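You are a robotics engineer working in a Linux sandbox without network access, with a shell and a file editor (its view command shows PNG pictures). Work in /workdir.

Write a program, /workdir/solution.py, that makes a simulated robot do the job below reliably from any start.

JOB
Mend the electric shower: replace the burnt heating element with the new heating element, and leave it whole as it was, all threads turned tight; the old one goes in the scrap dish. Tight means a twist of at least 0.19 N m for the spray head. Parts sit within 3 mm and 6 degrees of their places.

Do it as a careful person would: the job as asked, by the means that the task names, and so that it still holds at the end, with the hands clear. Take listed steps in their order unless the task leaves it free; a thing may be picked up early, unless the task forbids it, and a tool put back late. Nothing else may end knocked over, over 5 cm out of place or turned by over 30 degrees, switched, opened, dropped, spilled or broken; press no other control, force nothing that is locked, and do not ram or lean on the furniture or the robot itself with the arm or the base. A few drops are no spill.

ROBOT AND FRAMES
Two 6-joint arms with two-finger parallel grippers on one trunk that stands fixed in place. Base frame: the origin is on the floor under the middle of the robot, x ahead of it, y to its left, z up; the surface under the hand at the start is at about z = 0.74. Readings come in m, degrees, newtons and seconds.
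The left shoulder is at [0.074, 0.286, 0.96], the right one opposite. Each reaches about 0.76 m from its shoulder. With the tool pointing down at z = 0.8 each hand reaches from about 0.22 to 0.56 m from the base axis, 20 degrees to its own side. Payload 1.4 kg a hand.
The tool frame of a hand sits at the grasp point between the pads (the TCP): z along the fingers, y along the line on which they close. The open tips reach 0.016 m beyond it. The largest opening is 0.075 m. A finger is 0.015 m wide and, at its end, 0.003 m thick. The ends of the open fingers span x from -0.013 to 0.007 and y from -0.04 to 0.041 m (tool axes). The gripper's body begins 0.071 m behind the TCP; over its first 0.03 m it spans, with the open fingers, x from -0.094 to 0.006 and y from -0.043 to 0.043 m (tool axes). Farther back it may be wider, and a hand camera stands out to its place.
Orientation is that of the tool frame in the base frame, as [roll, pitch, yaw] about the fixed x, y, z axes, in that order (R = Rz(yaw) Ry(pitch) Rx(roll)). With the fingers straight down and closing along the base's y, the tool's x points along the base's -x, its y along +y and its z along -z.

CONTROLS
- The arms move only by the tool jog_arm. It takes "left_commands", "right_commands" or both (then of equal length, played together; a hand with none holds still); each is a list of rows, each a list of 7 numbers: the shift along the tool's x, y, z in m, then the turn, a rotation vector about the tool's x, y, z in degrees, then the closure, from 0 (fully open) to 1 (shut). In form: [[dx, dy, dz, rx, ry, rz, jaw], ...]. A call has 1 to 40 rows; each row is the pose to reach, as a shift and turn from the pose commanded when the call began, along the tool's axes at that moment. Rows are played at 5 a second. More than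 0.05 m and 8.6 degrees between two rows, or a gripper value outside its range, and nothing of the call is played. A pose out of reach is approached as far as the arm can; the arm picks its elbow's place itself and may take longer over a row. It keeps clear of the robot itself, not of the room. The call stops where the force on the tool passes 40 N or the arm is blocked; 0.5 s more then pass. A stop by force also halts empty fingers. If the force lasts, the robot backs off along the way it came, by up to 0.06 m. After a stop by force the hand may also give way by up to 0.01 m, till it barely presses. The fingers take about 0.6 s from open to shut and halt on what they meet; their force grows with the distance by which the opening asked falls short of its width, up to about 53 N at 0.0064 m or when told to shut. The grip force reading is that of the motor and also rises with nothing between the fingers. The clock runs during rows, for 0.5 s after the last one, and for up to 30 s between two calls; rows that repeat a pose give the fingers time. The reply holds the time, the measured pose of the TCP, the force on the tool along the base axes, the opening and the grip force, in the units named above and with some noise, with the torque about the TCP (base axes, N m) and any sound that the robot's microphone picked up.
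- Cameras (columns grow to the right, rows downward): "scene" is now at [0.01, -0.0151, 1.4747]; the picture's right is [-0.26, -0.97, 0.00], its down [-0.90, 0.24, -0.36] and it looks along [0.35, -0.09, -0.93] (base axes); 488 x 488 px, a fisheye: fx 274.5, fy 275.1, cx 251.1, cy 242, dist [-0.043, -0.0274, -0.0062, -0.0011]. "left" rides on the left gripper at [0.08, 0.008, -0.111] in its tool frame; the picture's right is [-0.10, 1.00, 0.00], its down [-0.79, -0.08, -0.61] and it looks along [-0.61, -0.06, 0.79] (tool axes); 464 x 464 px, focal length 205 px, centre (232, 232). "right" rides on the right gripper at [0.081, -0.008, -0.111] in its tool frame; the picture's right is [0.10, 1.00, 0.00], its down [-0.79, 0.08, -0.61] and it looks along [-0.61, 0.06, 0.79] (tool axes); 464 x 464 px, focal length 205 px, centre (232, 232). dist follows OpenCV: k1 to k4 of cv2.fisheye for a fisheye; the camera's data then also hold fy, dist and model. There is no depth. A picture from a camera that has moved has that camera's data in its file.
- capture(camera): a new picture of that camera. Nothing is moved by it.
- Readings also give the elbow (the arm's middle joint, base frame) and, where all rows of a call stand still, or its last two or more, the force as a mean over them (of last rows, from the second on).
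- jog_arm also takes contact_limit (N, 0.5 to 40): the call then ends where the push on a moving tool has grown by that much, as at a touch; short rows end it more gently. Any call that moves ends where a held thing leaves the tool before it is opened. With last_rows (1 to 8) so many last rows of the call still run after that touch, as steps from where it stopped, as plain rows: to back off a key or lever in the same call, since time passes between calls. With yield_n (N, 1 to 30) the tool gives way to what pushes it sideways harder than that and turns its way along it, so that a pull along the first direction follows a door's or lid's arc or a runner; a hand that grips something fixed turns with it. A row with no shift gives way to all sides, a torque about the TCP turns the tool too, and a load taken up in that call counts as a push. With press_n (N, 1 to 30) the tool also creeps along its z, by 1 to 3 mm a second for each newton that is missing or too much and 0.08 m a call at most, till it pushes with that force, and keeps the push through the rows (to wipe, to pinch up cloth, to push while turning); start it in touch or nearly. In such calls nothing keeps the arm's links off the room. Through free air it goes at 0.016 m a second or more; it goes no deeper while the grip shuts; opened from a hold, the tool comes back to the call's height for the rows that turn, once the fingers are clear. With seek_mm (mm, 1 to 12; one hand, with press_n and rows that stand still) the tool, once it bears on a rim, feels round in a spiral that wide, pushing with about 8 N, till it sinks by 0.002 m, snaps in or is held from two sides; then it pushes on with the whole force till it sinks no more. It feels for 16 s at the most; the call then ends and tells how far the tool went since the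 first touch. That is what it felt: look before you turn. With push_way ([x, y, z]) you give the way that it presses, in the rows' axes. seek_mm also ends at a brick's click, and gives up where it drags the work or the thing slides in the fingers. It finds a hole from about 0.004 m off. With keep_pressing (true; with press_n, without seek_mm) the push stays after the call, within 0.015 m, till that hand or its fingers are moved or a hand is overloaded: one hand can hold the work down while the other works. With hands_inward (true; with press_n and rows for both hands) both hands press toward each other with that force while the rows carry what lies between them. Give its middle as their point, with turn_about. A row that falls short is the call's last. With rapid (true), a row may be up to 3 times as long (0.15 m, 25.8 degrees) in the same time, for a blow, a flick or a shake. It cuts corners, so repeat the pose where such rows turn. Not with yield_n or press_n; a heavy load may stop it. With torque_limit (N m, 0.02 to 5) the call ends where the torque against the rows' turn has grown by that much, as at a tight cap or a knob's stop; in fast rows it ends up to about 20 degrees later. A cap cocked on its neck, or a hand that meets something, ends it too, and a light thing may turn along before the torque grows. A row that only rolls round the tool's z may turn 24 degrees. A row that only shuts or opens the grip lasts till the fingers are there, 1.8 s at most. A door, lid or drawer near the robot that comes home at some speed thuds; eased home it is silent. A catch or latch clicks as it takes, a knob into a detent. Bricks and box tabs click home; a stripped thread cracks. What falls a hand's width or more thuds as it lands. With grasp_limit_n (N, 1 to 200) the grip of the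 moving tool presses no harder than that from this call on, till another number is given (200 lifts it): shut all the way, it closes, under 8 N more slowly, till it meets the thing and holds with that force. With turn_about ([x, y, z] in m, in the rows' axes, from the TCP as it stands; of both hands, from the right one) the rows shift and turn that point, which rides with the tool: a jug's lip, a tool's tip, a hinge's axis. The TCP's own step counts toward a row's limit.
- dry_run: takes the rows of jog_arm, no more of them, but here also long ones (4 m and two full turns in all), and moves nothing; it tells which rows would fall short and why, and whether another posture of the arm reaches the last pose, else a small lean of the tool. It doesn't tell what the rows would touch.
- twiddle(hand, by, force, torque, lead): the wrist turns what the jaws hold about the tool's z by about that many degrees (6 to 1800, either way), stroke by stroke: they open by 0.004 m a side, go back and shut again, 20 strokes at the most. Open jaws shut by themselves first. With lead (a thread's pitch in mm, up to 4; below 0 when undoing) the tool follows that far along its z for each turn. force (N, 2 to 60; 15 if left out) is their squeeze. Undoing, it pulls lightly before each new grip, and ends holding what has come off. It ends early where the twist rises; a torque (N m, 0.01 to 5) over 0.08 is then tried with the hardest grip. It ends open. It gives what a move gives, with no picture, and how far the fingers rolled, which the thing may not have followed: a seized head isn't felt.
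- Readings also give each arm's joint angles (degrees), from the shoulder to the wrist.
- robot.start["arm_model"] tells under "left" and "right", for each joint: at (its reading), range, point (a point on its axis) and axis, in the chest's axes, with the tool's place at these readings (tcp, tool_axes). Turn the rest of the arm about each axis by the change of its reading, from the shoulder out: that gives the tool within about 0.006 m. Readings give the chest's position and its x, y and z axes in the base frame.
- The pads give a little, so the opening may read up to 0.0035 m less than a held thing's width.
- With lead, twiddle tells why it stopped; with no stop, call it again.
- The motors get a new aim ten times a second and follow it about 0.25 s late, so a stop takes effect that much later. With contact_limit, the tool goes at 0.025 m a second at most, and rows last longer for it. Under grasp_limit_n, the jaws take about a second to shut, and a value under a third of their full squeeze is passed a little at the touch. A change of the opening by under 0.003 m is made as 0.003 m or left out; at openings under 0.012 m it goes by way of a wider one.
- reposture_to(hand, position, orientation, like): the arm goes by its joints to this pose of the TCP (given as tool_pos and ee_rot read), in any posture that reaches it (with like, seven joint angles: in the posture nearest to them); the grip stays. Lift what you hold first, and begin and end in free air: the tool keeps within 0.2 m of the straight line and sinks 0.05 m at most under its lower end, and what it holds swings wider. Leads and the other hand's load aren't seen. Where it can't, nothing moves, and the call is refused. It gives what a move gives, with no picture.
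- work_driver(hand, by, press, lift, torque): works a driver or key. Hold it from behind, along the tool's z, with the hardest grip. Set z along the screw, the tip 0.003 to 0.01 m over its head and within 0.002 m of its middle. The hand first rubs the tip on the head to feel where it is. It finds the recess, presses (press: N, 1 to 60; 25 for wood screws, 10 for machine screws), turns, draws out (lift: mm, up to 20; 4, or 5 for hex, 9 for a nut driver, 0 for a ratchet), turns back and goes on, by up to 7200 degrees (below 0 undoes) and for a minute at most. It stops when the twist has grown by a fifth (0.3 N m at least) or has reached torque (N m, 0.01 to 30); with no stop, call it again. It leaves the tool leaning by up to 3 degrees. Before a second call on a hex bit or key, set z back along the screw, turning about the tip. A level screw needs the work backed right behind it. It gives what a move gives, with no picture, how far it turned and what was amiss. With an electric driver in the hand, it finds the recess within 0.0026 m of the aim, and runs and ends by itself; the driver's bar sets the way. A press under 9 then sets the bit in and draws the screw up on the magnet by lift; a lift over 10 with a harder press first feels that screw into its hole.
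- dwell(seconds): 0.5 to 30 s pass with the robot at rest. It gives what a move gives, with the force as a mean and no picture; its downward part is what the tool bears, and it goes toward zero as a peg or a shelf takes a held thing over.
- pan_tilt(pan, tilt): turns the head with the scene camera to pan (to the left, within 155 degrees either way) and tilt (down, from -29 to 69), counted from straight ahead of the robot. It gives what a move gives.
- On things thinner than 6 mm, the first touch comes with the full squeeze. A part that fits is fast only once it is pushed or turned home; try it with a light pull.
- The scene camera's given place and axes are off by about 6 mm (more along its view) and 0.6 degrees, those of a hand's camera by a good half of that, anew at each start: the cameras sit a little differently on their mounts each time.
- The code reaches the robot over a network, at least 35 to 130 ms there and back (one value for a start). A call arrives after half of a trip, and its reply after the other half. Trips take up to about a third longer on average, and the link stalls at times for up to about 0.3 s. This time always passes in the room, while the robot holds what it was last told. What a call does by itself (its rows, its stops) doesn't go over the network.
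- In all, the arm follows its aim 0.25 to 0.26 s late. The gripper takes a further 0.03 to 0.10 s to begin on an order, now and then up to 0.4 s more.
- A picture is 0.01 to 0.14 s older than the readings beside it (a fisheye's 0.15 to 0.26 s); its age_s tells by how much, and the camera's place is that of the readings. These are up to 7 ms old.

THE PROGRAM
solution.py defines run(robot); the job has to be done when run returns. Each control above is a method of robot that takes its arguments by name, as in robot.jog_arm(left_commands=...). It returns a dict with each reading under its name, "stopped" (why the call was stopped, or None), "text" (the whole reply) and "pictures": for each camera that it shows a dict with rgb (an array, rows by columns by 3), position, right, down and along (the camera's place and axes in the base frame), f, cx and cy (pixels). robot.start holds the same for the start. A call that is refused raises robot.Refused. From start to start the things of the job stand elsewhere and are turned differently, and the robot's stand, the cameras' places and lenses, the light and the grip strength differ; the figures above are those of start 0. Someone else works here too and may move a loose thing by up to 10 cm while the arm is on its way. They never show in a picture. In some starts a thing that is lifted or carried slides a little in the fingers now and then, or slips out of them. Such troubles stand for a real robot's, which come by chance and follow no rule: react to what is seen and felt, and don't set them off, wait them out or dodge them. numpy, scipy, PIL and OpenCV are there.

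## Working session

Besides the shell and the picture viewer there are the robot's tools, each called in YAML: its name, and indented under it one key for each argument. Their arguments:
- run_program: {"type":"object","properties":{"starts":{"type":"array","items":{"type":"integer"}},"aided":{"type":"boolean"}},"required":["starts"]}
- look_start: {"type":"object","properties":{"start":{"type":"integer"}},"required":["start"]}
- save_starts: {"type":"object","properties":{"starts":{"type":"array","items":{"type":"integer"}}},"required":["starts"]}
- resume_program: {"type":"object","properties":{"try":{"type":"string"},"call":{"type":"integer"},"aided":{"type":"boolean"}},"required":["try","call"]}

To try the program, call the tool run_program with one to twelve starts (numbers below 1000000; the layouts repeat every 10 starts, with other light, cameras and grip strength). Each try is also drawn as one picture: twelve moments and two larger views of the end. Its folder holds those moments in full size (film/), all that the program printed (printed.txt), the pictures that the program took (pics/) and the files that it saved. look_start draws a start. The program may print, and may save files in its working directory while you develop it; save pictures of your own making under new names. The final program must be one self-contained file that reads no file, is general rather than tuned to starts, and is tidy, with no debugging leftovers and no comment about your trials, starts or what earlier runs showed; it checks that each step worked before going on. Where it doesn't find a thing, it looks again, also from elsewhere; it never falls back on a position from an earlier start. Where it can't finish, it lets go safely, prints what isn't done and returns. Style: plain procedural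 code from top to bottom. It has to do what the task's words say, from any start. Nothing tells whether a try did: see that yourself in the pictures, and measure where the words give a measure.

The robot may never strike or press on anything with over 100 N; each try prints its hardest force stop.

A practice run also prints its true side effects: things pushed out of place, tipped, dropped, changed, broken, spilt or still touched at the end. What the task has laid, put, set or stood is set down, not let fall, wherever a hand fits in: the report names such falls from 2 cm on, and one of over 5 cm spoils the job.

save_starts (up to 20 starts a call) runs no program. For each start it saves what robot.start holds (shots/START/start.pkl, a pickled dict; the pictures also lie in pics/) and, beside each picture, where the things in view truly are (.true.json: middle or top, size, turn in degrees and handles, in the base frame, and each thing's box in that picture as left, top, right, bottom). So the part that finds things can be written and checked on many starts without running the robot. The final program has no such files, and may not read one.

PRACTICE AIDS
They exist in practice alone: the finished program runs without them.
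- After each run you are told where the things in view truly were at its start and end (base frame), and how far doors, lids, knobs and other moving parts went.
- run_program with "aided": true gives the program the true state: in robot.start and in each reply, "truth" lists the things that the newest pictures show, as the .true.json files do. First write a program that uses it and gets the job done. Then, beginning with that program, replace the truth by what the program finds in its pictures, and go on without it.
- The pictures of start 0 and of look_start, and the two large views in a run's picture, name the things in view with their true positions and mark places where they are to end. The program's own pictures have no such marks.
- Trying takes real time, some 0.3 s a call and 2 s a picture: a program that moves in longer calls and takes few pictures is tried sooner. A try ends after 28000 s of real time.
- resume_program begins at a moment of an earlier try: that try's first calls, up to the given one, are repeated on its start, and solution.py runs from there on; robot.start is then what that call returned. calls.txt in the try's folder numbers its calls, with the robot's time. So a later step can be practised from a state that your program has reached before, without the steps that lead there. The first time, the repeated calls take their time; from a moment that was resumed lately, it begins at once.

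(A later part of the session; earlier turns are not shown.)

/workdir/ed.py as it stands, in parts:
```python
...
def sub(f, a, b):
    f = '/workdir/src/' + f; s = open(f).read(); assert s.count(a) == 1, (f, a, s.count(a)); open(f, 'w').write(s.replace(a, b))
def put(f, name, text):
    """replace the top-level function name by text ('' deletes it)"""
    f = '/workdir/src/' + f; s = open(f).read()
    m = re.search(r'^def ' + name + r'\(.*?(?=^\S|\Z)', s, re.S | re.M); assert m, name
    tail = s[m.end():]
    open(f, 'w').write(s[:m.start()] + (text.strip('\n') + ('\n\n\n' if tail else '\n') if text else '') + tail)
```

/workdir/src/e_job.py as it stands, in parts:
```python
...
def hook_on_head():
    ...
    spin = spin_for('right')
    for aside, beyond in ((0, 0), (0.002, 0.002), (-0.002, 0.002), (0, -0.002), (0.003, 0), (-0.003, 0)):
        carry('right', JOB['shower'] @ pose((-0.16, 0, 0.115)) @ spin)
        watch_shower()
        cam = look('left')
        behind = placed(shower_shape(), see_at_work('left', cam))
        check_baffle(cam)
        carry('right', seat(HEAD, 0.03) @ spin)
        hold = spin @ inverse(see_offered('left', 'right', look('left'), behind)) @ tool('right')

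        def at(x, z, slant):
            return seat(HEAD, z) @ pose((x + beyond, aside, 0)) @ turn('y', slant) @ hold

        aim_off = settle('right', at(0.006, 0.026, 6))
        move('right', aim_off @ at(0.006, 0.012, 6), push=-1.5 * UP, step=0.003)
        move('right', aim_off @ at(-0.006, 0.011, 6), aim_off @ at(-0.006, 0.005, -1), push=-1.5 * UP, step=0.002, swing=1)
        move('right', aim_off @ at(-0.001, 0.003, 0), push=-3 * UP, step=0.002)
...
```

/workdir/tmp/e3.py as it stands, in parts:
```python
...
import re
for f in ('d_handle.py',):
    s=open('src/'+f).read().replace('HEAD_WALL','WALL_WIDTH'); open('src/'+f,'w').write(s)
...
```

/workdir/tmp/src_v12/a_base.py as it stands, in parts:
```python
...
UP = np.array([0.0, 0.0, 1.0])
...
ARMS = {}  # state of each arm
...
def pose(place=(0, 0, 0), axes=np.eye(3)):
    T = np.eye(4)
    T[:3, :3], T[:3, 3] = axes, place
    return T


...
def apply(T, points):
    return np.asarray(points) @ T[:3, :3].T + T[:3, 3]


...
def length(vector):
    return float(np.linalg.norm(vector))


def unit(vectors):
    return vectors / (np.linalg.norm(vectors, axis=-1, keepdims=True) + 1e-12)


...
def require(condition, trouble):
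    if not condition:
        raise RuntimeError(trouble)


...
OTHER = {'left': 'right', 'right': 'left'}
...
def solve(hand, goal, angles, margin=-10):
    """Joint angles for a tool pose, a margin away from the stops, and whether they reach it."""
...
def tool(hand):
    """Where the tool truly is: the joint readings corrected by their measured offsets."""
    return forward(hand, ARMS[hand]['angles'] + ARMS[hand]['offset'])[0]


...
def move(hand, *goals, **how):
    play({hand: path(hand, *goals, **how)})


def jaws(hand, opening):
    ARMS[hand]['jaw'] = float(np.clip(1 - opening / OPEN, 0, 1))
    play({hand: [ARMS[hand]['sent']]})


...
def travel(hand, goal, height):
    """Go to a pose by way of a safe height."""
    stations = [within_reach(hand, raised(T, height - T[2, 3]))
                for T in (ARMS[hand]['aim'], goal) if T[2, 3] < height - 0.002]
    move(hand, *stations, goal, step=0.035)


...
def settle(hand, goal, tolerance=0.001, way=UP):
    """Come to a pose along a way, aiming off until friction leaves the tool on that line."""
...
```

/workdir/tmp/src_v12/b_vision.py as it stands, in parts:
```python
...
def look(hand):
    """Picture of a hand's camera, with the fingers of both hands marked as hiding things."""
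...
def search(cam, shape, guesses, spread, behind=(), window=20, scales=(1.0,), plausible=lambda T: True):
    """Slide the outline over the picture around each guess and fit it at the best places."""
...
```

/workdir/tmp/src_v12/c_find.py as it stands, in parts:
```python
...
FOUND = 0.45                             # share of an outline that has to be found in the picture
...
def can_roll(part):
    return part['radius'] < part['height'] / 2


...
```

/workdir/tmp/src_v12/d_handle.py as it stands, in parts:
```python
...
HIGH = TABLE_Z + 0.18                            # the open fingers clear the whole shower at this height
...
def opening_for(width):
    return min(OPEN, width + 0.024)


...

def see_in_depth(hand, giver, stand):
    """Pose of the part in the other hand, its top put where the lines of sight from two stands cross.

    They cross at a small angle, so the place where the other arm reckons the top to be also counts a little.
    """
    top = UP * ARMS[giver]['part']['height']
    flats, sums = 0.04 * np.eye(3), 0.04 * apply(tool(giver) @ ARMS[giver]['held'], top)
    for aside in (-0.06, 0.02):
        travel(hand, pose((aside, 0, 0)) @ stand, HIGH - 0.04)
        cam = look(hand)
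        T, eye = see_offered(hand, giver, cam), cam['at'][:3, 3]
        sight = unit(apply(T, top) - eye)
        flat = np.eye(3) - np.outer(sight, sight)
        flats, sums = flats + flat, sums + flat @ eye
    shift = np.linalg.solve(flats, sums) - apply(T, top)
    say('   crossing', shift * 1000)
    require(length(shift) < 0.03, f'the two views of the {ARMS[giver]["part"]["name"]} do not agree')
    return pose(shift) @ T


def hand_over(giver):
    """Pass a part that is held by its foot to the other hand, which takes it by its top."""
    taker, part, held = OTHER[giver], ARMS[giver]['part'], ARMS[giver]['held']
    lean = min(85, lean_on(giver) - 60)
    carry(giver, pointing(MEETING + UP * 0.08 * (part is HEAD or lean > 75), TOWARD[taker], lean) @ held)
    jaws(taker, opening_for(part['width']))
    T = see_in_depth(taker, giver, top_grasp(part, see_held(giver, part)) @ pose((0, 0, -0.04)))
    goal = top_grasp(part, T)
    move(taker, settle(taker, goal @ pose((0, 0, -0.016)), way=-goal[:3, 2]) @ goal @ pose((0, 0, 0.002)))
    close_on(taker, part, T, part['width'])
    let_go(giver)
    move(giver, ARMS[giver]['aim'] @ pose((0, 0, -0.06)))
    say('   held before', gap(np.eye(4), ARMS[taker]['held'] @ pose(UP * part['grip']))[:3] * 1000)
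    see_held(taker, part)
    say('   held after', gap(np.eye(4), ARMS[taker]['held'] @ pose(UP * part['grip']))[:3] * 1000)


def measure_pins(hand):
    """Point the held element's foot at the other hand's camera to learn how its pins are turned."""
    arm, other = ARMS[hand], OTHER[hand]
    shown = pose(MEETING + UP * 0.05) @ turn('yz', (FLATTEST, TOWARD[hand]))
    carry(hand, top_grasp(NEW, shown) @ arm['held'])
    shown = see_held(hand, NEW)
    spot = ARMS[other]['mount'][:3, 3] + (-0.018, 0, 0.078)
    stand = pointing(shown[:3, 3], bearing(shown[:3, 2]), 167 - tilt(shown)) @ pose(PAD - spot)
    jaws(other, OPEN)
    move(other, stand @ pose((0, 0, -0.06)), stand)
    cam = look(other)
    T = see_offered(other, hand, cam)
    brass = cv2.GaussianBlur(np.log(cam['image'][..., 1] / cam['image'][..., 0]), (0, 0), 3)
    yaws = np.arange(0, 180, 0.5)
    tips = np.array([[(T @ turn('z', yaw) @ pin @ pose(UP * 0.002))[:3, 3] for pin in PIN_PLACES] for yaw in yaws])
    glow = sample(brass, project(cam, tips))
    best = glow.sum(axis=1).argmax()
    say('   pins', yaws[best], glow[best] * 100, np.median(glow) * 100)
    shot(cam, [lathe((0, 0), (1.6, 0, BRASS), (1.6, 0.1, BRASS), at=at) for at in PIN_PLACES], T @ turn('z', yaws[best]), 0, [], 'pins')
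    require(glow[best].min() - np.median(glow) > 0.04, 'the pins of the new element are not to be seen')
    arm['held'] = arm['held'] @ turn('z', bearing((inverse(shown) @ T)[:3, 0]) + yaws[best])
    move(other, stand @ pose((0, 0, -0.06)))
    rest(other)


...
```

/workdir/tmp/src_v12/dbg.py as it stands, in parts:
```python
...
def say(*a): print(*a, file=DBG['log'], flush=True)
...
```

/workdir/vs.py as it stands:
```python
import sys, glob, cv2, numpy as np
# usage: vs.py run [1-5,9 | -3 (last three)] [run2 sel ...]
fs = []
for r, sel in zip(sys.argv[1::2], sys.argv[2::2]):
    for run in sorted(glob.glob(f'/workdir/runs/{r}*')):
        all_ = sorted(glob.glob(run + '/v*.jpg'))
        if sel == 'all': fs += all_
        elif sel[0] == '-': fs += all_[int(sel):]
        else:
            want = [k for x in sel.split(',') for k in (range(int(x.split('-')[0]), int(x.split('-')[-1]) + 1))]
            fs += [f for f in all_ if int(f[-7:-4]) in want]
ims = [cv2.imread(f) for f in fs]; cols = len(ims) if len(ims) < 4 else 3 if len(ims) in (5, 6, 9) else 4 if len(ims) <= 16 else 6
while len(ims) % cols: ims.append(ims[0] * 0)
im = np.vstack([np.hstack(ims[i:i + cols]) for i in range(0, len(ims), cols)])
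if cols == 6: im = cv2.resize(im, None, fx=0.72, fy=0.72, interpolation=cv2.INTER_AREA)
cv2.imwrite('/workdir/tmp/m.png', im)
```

```bash
cd /workdir && python3 - <<'E'
from ed import *
put('d_handle.py', 'see_offered', '''
def see_offered(hand, cam, behind=(), slant=1.5, scales=np.linspace(0.85, 1.3, 13)):
    """Pose of the part in the other hand as this hand's camera sees it, given the doubts about its slant and distance."""
    giver = OTHER[hand]
    part, guess = ARMS[giver]['part'], tool(giver) @ ARMS[giver]['held']
    T, share = search(cam, part['shape'], [guess], (8, 8, 8, slant, slant, 1), behind, window=16, scales=scales)
    require(share > FOUND, f'the {hand} hand does not see the {part["name"]}')
    return T
''')
put('d_handle.py', 'see_in_depth', '''
def see_in_depth(hand, part, stand):
    """Pose of the part in the other hand, its top put where the lines of sight from two stands cross.

    They cross at a small angle, so the place where the other arm reckons the top to be also counts a little.
    """
    top = UP * part['height']
    flats, sums = 0.04 * np.eye(3), 0.04 * apply(tool(OTHER[hand]) @ ARMS[OTHER[hand]]['held'], top)
    for aside in (-0.06, 0.02):
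        travel(hand, pose((aside, 0, 0)) @ stand, HIGH - 0.04)
        cam = look(hand)
        T = see_offered(hand, cam, slant=8, scales=(1.0,)) if can_roll(part) else see_offered(hand, cam)
        sight = unit(apply(T, top) - cam['at'][:3, 3])
        flat = np.eye(3) - np.outer(sight, sight)
        flats, sums = flats + flat, sums + flat @ cam['at'][:3, 3]
    shift = np.linalg.solve(flats, sums) - apply(T, top)
    say('   crossing', shift * 1000)
    require(length(shift) < 0.03, f'the two views of the {part["name"]} do not agree')
    return pose(shift) @ T
''')
sub('d_handle.py', "see_in_depth(taker, giver, top_grasp", "see_in_depth(taker, part, top_grasp")
sub('d_handle.py', '''    move(taker, settle(taker, goal @ pose((0, 0, -0.016)), way=-goal[:3, 2]) @ goal @ pose((0, 0, 0.002)))
''', '''    goal = settle(taker, goal @ pose((0, 0, -0.016)), way=-goal[:3, 2]) @ goal
    for depth in (0.002, -0.002, -0.006):
        move(taker, goal @ pose((0, 0, -0.016)), goal @ pose((0, 0, depth)))
        jaws(taker, 0)
        if ARMS[taker]['width'] < part['width'] + 0.002:
            break
        jaws(taker, opening_for(part['width']))
''')
sub('d_handle.py', '''which takes it by its top."""
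    taker''', '''which takes it by its top.

    If that hand's fingers close on the giver's, they try again less deeply.
    """
    taker''')
sub('d_handle.py', "see_offered(other, hand, cam)", "see_offered(other, cam, scales=(0.85, 1.0, 1.15, 1.3))")
s=open('src/e_job.py').read(); assert s.count("see_offered('left', 'right', look")==2
open('src/e_job.py','w').write(s.replace("see_offered('left', 'right', look","see_offered('left', look"))
E
echo 240; sed -n '/^== 11 /,/^== 13/p' runs/084_start240/log.txt | grep -E "hook \[|TROUB|heard|loose|^==|truth|/stroke r" | grep -v grip_anew | cut -c1-210 | sed 's/ \+/ /g; s/stops so far.*N//' | head -44
```

```text
240
== 11 call 304 t=429.5 electric [0.382, -0.038, 0.77] y-72.0 t0 [0.74, 0.8] | baffle pl [0.386, -0.054, 0.828] y-71.0 t0 [0.815, 0.84] | new heati [0.387, -0.055, 0.791] y-72.0 t0 [0.766, 0.815] | heating c [0
v72 fetch/pick_up/see_loose share 0.75 [ 320.3 -265.2 738.3] yaw97.4 tilt[0. 0.3]
v73 pick_up/see_loose/improved share 0.75 [ 320.3 -265.2 738.3] yaw97.4 tilt[0. 0.3]
v74 pick_up/see_loose/improved share 0.75 [ 320.3 -265.2 738.2] yaw97.4 tilt[0. 0.3]
 hook [ 2.7 1.3 17.4] yaw-0.2 tilt[-1.3 0.6] tool [ 3.2 0.5 16.9]
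 truth: electric [0.381, -0.039, 0.77] y-72.0 t0 [0.74, 0.8] | baffle pl [0.386, -0.055, 0.828] y-71.0 t0 [0.815, 0.84] | heating c [0.387, -0.056, 0.793] y-72.0 t0 [0.765, 0.821] | spray hea [0.385, -0.056,
 hook [ 3.1 -0.6 11.5] yaw0.2 tilt[-0.5 1.2] tool [ 3.6 -0.2 11.1]
 truth: electric [0.382, -0.038, 0.77] y-72.0 t0 [0.74, 0.8] | baffle pl [0.387, -0.054, 0.828] y-73.0 t0 [0.815, 0.84] | heating c [0.387, -0.055, 0.793] y-72.0 t0 [0.765, 0.821] | spray hea [0.386, -0.056,
== 12 call 348 t=490.2 electric [0.382, -0.038, 0.77] y-72.0 t0 [0.74, 0.8] | spray hea [0.387, -0.055, 0.83] y3.0 t0 [0.794, 0.866] | burnt hea [0.493, 0.188, 0.757] y-71.0 t90 [0.742, 0.771] | scrap dis [0.4
 #367 t516 screw_on_head/stroke r n9 p[383.9 -48.5 865. ] lag[-0. 4.4 3.1][ 1. -0.1 0.6] F[1.7, 0.1, 3.9] T[0.14, 0.06, 0.01] w0.0554 
 #371 t525 screw_on_head/stroke r n15 p[384.2 -49.5 862.2] lag[0.3 3.4 1.3][ 0.6 -0.4 0.6] F[-1.0, -1.7, 3.6] T[0.36, -0.1, 0.06] w0.0564 
 #375 t534 screw_on_head/stroke r n15 p[387.5 -50.9 861.6] lag[3.6 1.9 1.7][ 0.5 -1.1 0.7] F[0.7, -1.6, 4.0] T[0.1, -0.12, 0.0] w0.0561 
 #379 t544 screw_on_head/stroke r n15 p[386.5 -50.2 861.5] lag[2.6 2.6 2.5][ 0.4 -0.7 0.7] F[1.7, 0.5, 2.7] T[0.29, -0.05, 0.05] w0.0558 
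 #383 t554 screw_on_head/stroke r n15 p[386.8 -50.7 860.7] lag[2.9 2.1 2.7][ 0.5 -1.2 0.4] F[3.7, 0.8, 4.9] T[-0.21, 0.27, -0.01] w0.0571 
 #387 t563 screw_on_head/stroke r n15 p[390.6 -52.8 860.8] lag[6.7 0. 3.8][ 0.1 -1.9 0.2] F[4.1, -0.5, 5.2] T[0.0, 0.01, 0.09] w0.0568 
 #391 t573 screw_on_head/stroke r n15 p[380.9 -49.2 859.9] lag[-3. 3.6 3.9][1.1 0.5 0.5] F[3.8, 3.6, 4.5] T[0.0, 0.11, 0.06] w0.0571 
 #395 t582 screw_on_head/stroke r n15 p[388.4 -51.5 859.5] lag[4.5 1.3 4.5][ 0.1 -1.5 0.5] F[1.5, -0.8, 4.2] T[0.13, -0.13, 0.01] w0.0554 
 #399 t595 screw_on_head/stroke r n30 p[381.2 -48.3 858.6] lag[-2.7 4.5 4.2][0.7 0.3 0.8] F[0.1, -1.0, 5.6] T[0.33, -0.23, 0.05] w0.0571 
 #403 t607 screw_on_head/stroke r n30 p[389.5 -52.8 858.4] lag[5.6 0. 4. ][ 0. -1.7 0.3] F[3.6, 0.0, 5.1] T[-0.05, 0.01, 0.07] w0.0564 
 #407 t620 screw_on_head/stroke r n30 p[390. -52.8 858.1] lag[6.1 0. 3.7][ 0. -1.4 0.6] F[-2.3, -1.9, 5.6] T[0.17, -0.34, 0.08] w0.0568 
 #411 t632 screw_on_head/stroke r n30 p[385.5 -50.1 857.6] lag[1.6 2.7 3.2][ 0.3 -0.7 0.7] F[0.5, -2.3, 5.1] T[0.36, -0.21, 0.04] w0.0568 
 #415 t645 screw_on_head/stroke r n30 p[377.5 -46.1 857.3] lag[-6.4 6.7 2.9][1.6 1.3 0.8] F[0.9, -0.1, 2.1] T[0.16, 0.05, 0.03] w0.0554 
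 #419 t658 screw_on_head/stroke r n30 p[386.3 -50.5 856.7] lag[2.4 2.3 2.3][ 0.4 -0.8 0.9] F[0.4, -1.5, 5.1] T[0.32, -0.21, 0.05] w0.0568 
TROUBLE screw the spray head tight the spray head does not get tight
== 12r2 call 431 t=672.8 electric [0.381, -0.039, 0.77] y-72.0 t0 [0.74, 0.8] | spray hea [0.387, -0.056, 0.824] y129.0 t0 [0.788, 0.86] | burnt hea [0.493, 0.188, 0.757] y-71.0 t90 [0.742, 0.771] | scrap dis 
 #447 t697 screw_on_head/stroke r n17 p[384.9 -50.6 861.9] lag[0.6 2.8 5.9][ 0.6 -0.4 0.7] F[1.3, 0.0, 5.9] T[0.06, -0.07, 0.07] w0.0564 
 #451 t712 screw_on_head/stroke r n30 p[387.5 -51.9 856.5] lag[3.2 1.5 0.5][ 0. -1.3 2.5] F[-0.7, -0.8, -0.3] T[0.02, 0.05, -0.16] w0.0554  stopped in row 30 (right hand):
 #452 t713 screw_on_head/twist_tight/stroke r n2 p[386.4 -51.9 856.9] lag[2.1 1.5 0.9][ 0.2 -1. 1.8] F[1.7, 0.9, 0.6] T[0.14, -0.19, 0.21] w0.0554 
 #453 t714 screw_on_head/twist_tight/stroke r n1 p[387.5 -51.9 856. ] lag[3.3 1.4 0. ][ 0.1 -1.1 2.5] F[0.1, -0.4, 1.4] T[0.26, -0.21, 0.24] w0.0554 
 #454 t714 screw_on_head/twist_tight/stroke r n1 p[387.5 -51.8 856.5] lag[3.3 1.5 0.5][-0. -1. 2.5] F[0.9, -0.4, 0.6] T[0.05, -0.06, 0.31] w0.0554 
 #458 t722 screw_on_head/stroke r n30 p[387.2 -53.2 860.2] lag[2.9 0.2 4.2][-1.6 1.9 87.7] F[1.6, 3.4, 0.7] T[-0.17, 0.02, -0.16] w0.0558  stopped in row 3 (right hand): th
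 #459 t722 screw_on_head/twist_tight/stroke r n1 p[387.5 -53.8 859.7] lag[-0.4 -0.9 2.2][0. 0.3 1.6] F[-2.9, -2.8, -0.7] T[0.09, -0.14, 0.23] w0.0558 
 #460 t723 screw_on_head/twist_tight/stroke r n1 p[387. -53.8 860. ] lag[-0.9 -0.8 2.5][-0. 0.3 2.8] F[0.5, 0.3, 2.8] T[0.07, -0.04, 0.27] w0.0558 
 #461 t724 screw_on_head/twist_tight/stroke r n1 p[387.1 -53.8 859.7] lag[-0.7 -0.8 2.3][-0.1 0.3 3.3] F[-2.2, -3.0, 0.2] T[0.06, -0.06, 0.32] w0.0558 
 #462 t725 screw_on_head/twist_tight/stroke r n1 p[386.6 -54. 859.8] lag[-1.1 -0.9 2.5][-0.2 0.2 3.6] F[-0.6, -3.0, 0.5] T[0.11, 0.12, 0.3] w0.0558 
 #463 t726 screw_on_head/twist_tight/stroke r n1 p[386.4 -53.8 859.8] lag[-1.2 -0.6 2.5][-0.2 0.2 3.6] F[-0.3, -3.0, 1.4] T[0.22, 0.09, 0.42] w0.0558 
 #464 t727 screw_on_head/twist_tight/stroke r n1 p[386.8 -53.9 860. ] lag[-0.7 -0.7 2.8][-0.3 0.1 4.6] F[0.5, 1.4, -0.7] T[0.03, 0.01, 0.63] w0.0558 
 loose 0.0
== 13 call 471 t=734.0 electric [0.38, -0.04, 0.77] y-73.0 t0 [0.74, 0.8] | spray hea [0.385, -0.057, 0.822] y2.0 t0 [0.786, 0.858] | burnt hea [0.493, 0.188, 0.757] y-71.0 t90 [0.742, 0.771] | scrap dis [0.48
```

```bash
cd /workdir && sed -n '/^== 12 /,/^== 12r2/p' runs/084_start240/log.txt | grep -E "^v|grip_anew/stroke|grip_seated" | cut -c1-170 | sed 's/ \+/ /g; s/stops so far.*//' | head -20; for d in runs/08[34]_*; do echo -n "$(sed -n '/^== 3 /,/^== 4 /p' $d/log.txt | grep -c 'unscrew_head/stroke')/$(grep -c 'screw_on_head/stroke' $d/log.txt) "; done; echo; grep -B6 "TROUBLE pull" runs/084_start240/log.txt | cut -c1-200 | sed 's/ \+/ /g'; grep -B3 -A3 "TROUBLE bring.*not see" runs/084_start243/log.txt | cut -c1-200 | sed 's/ \+/ /g'; python3 vs.py 084_start243 9-12
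```

```text
v87 hold_pipe/see_at_work/see_shower share 0.52 [374.2 -50.5 738.5] yaw106.9 tilt[ 1.2 -0.3]
v88 hold_pipe/see_at_work/see_shower share 0.52 [374.1 -50.5 738.5] yaw106.9 tilt[ 1.2 -0.3]
 #359 t505 screw_on_head/grip_seated/jaws r n1 p[382.8 -55. 903.7] lag[ -2.3 0.4 -10.5][-0.2 0.6 -0. ] F[0.6, 0.3, -0.1] T[0.04, 0.0, 0.01] w0.0746 
 #360 t506 screw_on_head/grip_seated/travel r n1 p[383. -53.8 899.1] lag[-2.1 1.4 -5.3][-0.2 -0.1 0.2] F[-4.3, -2.4, -0.8] T[0.04, -0.01, 0.04] w0.0746 
v89 grip_seated/see_at_work/see_shower share 0.70 [377. -48.6 742.2] yaw109.1 tilt[ 0.2 -0.2]
 #362 t508 screw_on_head/grip_seated/settle r n3 p[384.4 -52.5 872.9] lag[-1.6 0.3 -3.3][-0. 0. -0.5] F[-3.5, -2.7, -0.7] T[0.05, -0.01, -0.03] w0.0746 
 #363 t510 screw_on_head/grip_seated/settle r n2 p[386.4 -51.1 876.4] lag[-0.8 1.9 -2.5][ 0.1 -0. -0.6] F[2.1, 1.7, 0.2] T[-0.01, 0.04, 0.01] w0.0746 
 #364 t511 screw_on_head/grip_seated/settle r n2 p[385.8 -53. 874. ] lag[-1.1 1.3 -4.8][-0.2 0. -0.5] F[0.2, 0.3, 1.2] T[-0.02, -0.02, 0.02] w0.0746 
 #365 t511 screw_on_head/grip_seated r n1 p[386. -53.5 868. ] lag[-1. 0.6 -3.9][-0. -0. -0.4] F[1.2, 1.0, 0.5] T[0.01, -0.01, -0.06] w0.0746 
 #369 t520 screw_on_head/grip_anew/stroke r n13 p[389.9 -49.9 864.3] lag[ 1.5 2.4 -4.4][ 0.5 -0.3 -0.7] F[1.4, 2.0, 0.6] T[-0.02, 0.03, -0.01] w0.0746 
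 #373 t529 screw_on_head/grip_anew/stroke r n13 p[391.6 -46.9 863.8] lag[ 3.2 5.4 -4. ][ 0.9 -0.6 -0.7] F[2.3, 2.5, 0.6] T[0.01, 0.03, -0.07] w0.0749 
 #377 t539 screw_on_head/grip_anew/stroke r n13 p[390.4 -46.9 863.3] lag[ 2. 5.4 -3.5][ 0.9 -0.9 -0.8] F[0.5, 0.2, 0.7] T[0.05, -0.01, -0.03] w0.0749 
 #381 t548 screw_on_head/grip_anew/stroke r n13 p[391.5 -47.6 862.8] lag[ 3.1 4.7 -3. ][ 1. -0.8 -0.7] F[1.3, 1.9, 1.9] T[0.08, 0.01, -0.05] w0.0749 
 #385 t558 screw_on_head/grip_anew/stroke r n13 p[391.7 -44.4 861.8] lag[ 3.3 7.9 -3. ][ 1.5 -1. -0.9] F[-1.0, -0.5, 1.2] T[0.11, 0.03, -0.1] w0.0749 
 #389 t568 screw_on_head/grip_anew/stroke r n13 p[384.7 -55.2 861. ] lag[-3.7 -2.9 -2.8][-1. 0.8 -0.8] F[1.9, 1.3, 2.3] T[0.02, 0.06, -0.05] w0.0749 
 #393 t577 screw_on_head/grip_anew/stroke r n13 p[393.6 -44.4 861.4] lag[ 5.2 7.9 -1.4][ 1.7 -1.4 -0.9] F[2.4, 1.5, 2.8] T[0.06, 0.01, -0.04] w0.0749 
 #397 t586 screw_on_head/grip_anew/stroke r n13 p[385.4 -54.5 859.7] lag[-3. -2.2 -2.1][-1. 0.4 -0.8] F[-1.6, -2.6, 1.2] T[0.03, 0.09, -0.03] w0.0749 
 #401 t599 screw_on_head/grip_anew/stroke r n13 p[392.2 -43.5 860.5] lag[ 3.8 8.8 -0.8][ 1.8 -1.2 -0.6] F[-0.3, 0.5, 2.0] T[0.09, 0.02, -0.1] w0.0749 
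 #405 t612 screw_on_head/grip_anew/stroke r n13 p[393.3 -43.6 860.2] lag[ 4.9 8.7 -1.1][ 1.8 -1.1 -0.8] F[0.1, 1.0, 1.3] T[0.07, 0.03, -0.04] w0.0749 
 #409 t624 screw_on_head/grip_anew/stroke r n13 p[389.4 -47.7 859.7] lag[ 1. 4.6 -1.6][ 0.6 -0.6 -0.5] F[4.4, 2.7, 1.6] T[0.07, 0.13, 0.0] w0.0749 
10/9 10/9 10/9 10/9 10/9 10/9 10/9 10/9 10/9 10/9 10/9 10/0 10/17 10/9 10/9 10/9 10/9 10/9 10/9 10/9 10/9 10/9 
v23 hold_pipe/see_at_work/see_shower share 0.60 [377.5 -48.3 736.7] yaw107.3 tilt[0.6 0.1]
v24 hold_pipe/see_at_work/see_shower share 0.60 [377.8 -48.8 736.3] yaw107.3 tilt[0.4 0. ]
 #149 t236 pull_out/hold_pipe/jaws l n1 p[346.6 99.3 870.1] lag[-0. 0.1 1.5][-0.1 -0.1 0.1] F[-1.3, 0.0, -0.8] T[-0.01, 0.0, 0.02] w0.0551 
 #150 t239 pull_out/hold_pipe/settle l n8 p[370.3 26.7 756.9] lag[1.7 2.1 1.7][-0. -0.2 0.4] F[0.8, -1.1, -0.8] T[0.03, 0.01, -0.01] w0.0551 
 #151 t240 pull_out/hold_pipe/settle l n2 p[369.5 24.4 756. ] lag[2.2 1.5 2.1][ 0. -0.3 0.3] F[-1.7, 1.4, 1.6] T[0.01, -0.08, -0.02] w0.0551 
 #152 t241 pull_out/hold_pipe l n1 p[368.2 23.3 748.2] lag[1.8 0. 7.4][-0. -0.1 0.1] F[-0.4, 1.3, 2.6] T[0.02, 0.14, -0.05] w0.0548 stops so far: 1, the hardest at 40 N stopped in row 1 (left han
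TROUBLE pull out the burnt element a move was stopped: stopped in row 1 (left hand): the force on the tool passed its limit at 40 N (the readings are from after the stop); the commanded pose is now th
 #47 t60 bring_closer r n7 p[ 301.5 -191.1 951. ] lag[ 0.7 2.1 -0.2][ 0.3 -0.2 0.2] F[-0.7, 0.1, 0.0] T[0.04, -0.03, 0.0] w0.075 
 #48 t63 bring_closer/learn_arm l n10 p[285.4 56.9 959.2] lag[-2.4 1. -1.2][0.4 0.1 0.1] F[-1.5, 1.4, -1.2] T[-0.03, 0.02, 0.01] w0.075 
v12 bring_closer/learn_arm share 0.45 [368.5 -25. 735.8] yaw83.6 tilt[ 2.8 -0.3]
TROUBLE bring the shower closer the left hand does not see the shower
 #50 t65 get_clear/relax l n1 p[285.3 57. 959.5] lag[-0.1 0.1 -1.7][-0.1 0. -0. ] F[0.7, 0.7, 0.9] T[-0.01, 0.01, -0.03] w0.075 
 #50 t65 get_clear/relax r n1 p[ 301.8 -190.2 951.9] lag[ 0. 0.6 -0.9][-0. 0. 0.1] F[-1.1, 0.2, -0.4] T[0.05, 0.0, -0.01] w0.075 
 #51 t66 get_clear/jaws r n1 p[ 302. -190.2 951.9] lag[ 0.2 0.6 -0.9][ 0.1 -0.1 0.1] F[-0.7, 0.2, -0.6] T[0.01, -0.01, -0.03] w0.075 
```

View /workdir/tmp/m.png

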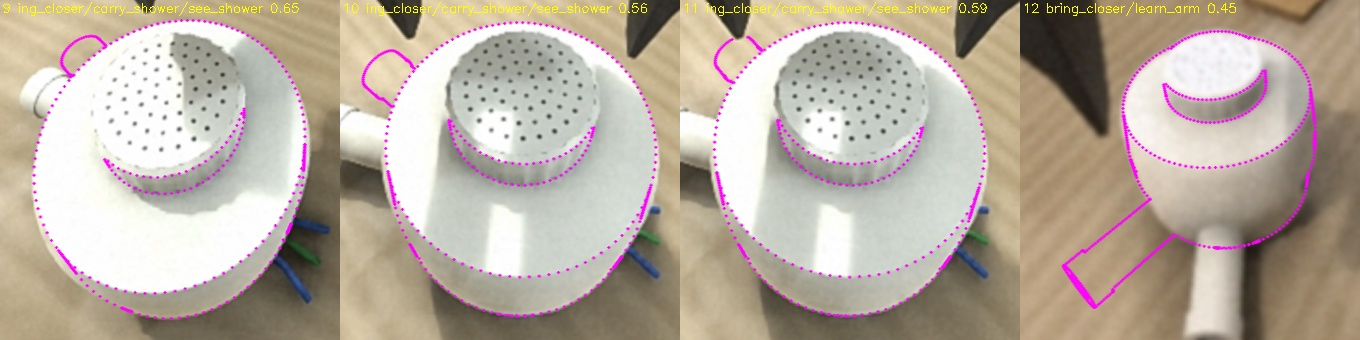

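```bash
cd /workdir && python3 - <<'E'
import glob,re,numpy as np
for f in sorted(glob.glob('runs/073_*/log.txt')+glob.glob('runs/08[34]_*/log.txt')):
    out=[];z=None;prev=None
    for l in open(f):
        m=re.match(r'v\d+ \S*hold_pipe\S*see_shower share [\d.]+ \[(.*?)\] yaw\S+ tilt\[(.*?)\]',l)
        if m: z=float(m[1].split()[2]); ty=float(m[2].split()[1])
        m=re.match(r'  #\d+ t\d+ (\S*) l n\d+ p\[(.*?)\] lag\[(.*?)\]\[(.*?)\] F\[(.*?)\]',l)
        if m:
            p=np.array(m[2].split(),float); lag=np.array(m[3].split(),float)
            if m[1].endswith('pull_out/hold_pipe'): out.append(f'z{z:.0f} ty{ty:.1f} down{prev[0][2]-p[2]:.1f} dlag{lag[2]-prev[1][2]:.1f} F{m[5].split(",")[2]}')
            prev=p,lag
    print(f[5:17],' | '.join(out))
E
```

```text
073_start203 z734 ty-0.1 down12.8 dlag-0.5 F 1.1 | z736 ty-0.8 down12.2 dlag0.1 F 1.5
073_start204 z736 ty-0.1 down11.9 dlag0.0 F 0.4 | z736 ty-0.1 down13.2 dlag-0.4 F -0.1
073_start205 z735 ty-0.1 down12.5 dlag-0.1 F 1.6 | z736 ty-0.6 down13.1 dlag-0.6 F 2.2
073_start206 z734 ty-0.4 down13.6 dlag-0.9 F 0.7 | z734 ty-0.4 down12.4 dlag-0.1 F 0.8
073_start207 z735 ty-0.1 down11.6 dlag1.1 F 6.9 | z737 ty0.3 down10.9 dlag1.1 F 4.7
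073_start208 z737 ty-0.0 down12.8 dlag-0.8 F 2.3 | z738 ty0.2 down14.6 dlag-1.6 F 1.8
073_start209 z738 ty0.0 down13.5 dlag-0.5 F 2.3 | z738 ty-0.0 down12.8 dlag-0.6 F 0.6
073_start210 z736 ty-0.0 down10.7 dlag2.4 F 6.2 | z738 ty-0.4 down13.7 dlag-0.4 F 5.7
073_start211 z736 ty-0.5 down12.8 dlag-0.2 F 2.0 | z736 ty-0.1 down12.4 dlag0.2 F 0.3
073_start212 z736 ty-0.3 down10.7 dlag1.3 F 0.0 | z736 ty-0.2 down13.0 dlag-0.9 F 1.5
073_start218 z737 ty-0.3 down14.0 dlag-1.5 F 1.5 | z737 ty-0.0 down11.3 dlag0.9 F 1.4
073_start98/ z737 ty0.1 down6.1 dlag6.5 F 9.2 | z737 ty0.1 down7.8 dlag5.4 F 7.3
083_start229 z738 ty-0.2 down13.0 dlag-1.0 F 0.5 | z738 ty-0.1 down12.6 dlag-0.3 F 1.3
083_start230 z734 ty-0.5 down8.8 dlag4.2 F 6.2 | z736 ty-0.6 down12.2 dlag1.5 F 0.9
083_start231 z735 ty-0.6 down12.0 dlag1.2 F 1.1 | z736 ty-0.1 down8.5 dlag3.5 F 0.3
083_start232 z734 ty-0.2 down13.7 dlag-0.3 F 5.7 | z735 ty-0.1 down11.2 dlag1.2 F 0.0
083_start233 z734 ty-0.2 down10.3 dlag2.2 F 0.0 | z735 ty-0.8 down13.0 dlag-0.2 F 1.5
083_start234 z735 ty-0.3 down12.0 dlag0.1 F 0.9 | z735 ty-0.1 down13.9 dlag-2.1 F 0.2
083_start235 z736 ty0.2 down12.1 dlag-0.2 F -0.5 | z736 ty0.0 down12.6 dlag-0.2 F 1.5
083_start236 z734 ty-0.5 down15.1 dlag-2.0 F 2.0 | z735 ty-0.6 down12.7 dlag-0.3 F 1.0
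083_start237 z735 ty-0.3 down13.3 dlag-0.5 F 1.3 | z736 ty-0.1 down12.9 dlag-0.6 F 1.7
083_start238 z736 ty-0.1 down14.4 dlag-1.3 F 1.6 | z738 ty0.3 down12.5 dlag-0.5 F 1.2
084_start209 z737 ty-0.0 down12.5 dlag-0.5 F 1.2 | z738 ty-0.3 down12.8 dlag-0.3 F 2.3
084_start218 z737 ty-0.4 down11.9 dlag0.5 F -0.1 | z738 ty-0.2 down14.8 dlag-1.9 F 0.5
084_start240 z736 ty-0.1 down7.8 dlag5.5 F 7.6 | z736 ty0.0 down7.8 dlag5.3 F 2.6 | z737 ty0.3 down8.8 dlag4.0 F 6.8
084_start241 z735 ty0.1 down14.5 dlag-1.1 F 1.5 | z737 ty-0.3 down12.6 dlag-0.6 F 2.2
084_start242 z735 ty-0.6 down14.4 dlag-1.5 F 1.1 | z734 ty-0.7 down14.5 dlag-2.0 F 0.6
084_start243 z735 ty-0.4 down12.4 dlag-0.5 F 0.6 | z735 ty-0.8 down12.1 dlag-0.3 F 0.7
084_start244 z735 ty-0.2 down13.2 dlag-0.5 F 1.8 | z736 ty-0.3 down12.7 dlag0.0 F 1.6
084_start245 z735 ty-0.3 down14.5 dlag-1.5 F 0.7 | z736 ty-0.6 down12.2 dlag0.1 F 0.2
084_start246 z734 ty0.2 down13.1 dlag-1.1 F 1.5 | z735 ty0.0 down14.4 dlag-1.6 F 0.3
084_start247 z735 ty-0.2 down14.7 dlag-1.1 F 1.2 | z737 ty-0.3 down16.3 dlag-2.3 F -0.3
084_start248 z737 ty0.1 down11.3 dlag1.1 F 1.2 | z737 ty0.2 down12.1 dlag0.8 F 1.9
084_start249 z737 ty0.0 down11.9 dlag-0.4 F 0.8 | z737 ty-0.3 down13.2 dlag-0.9 F 0.1
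```

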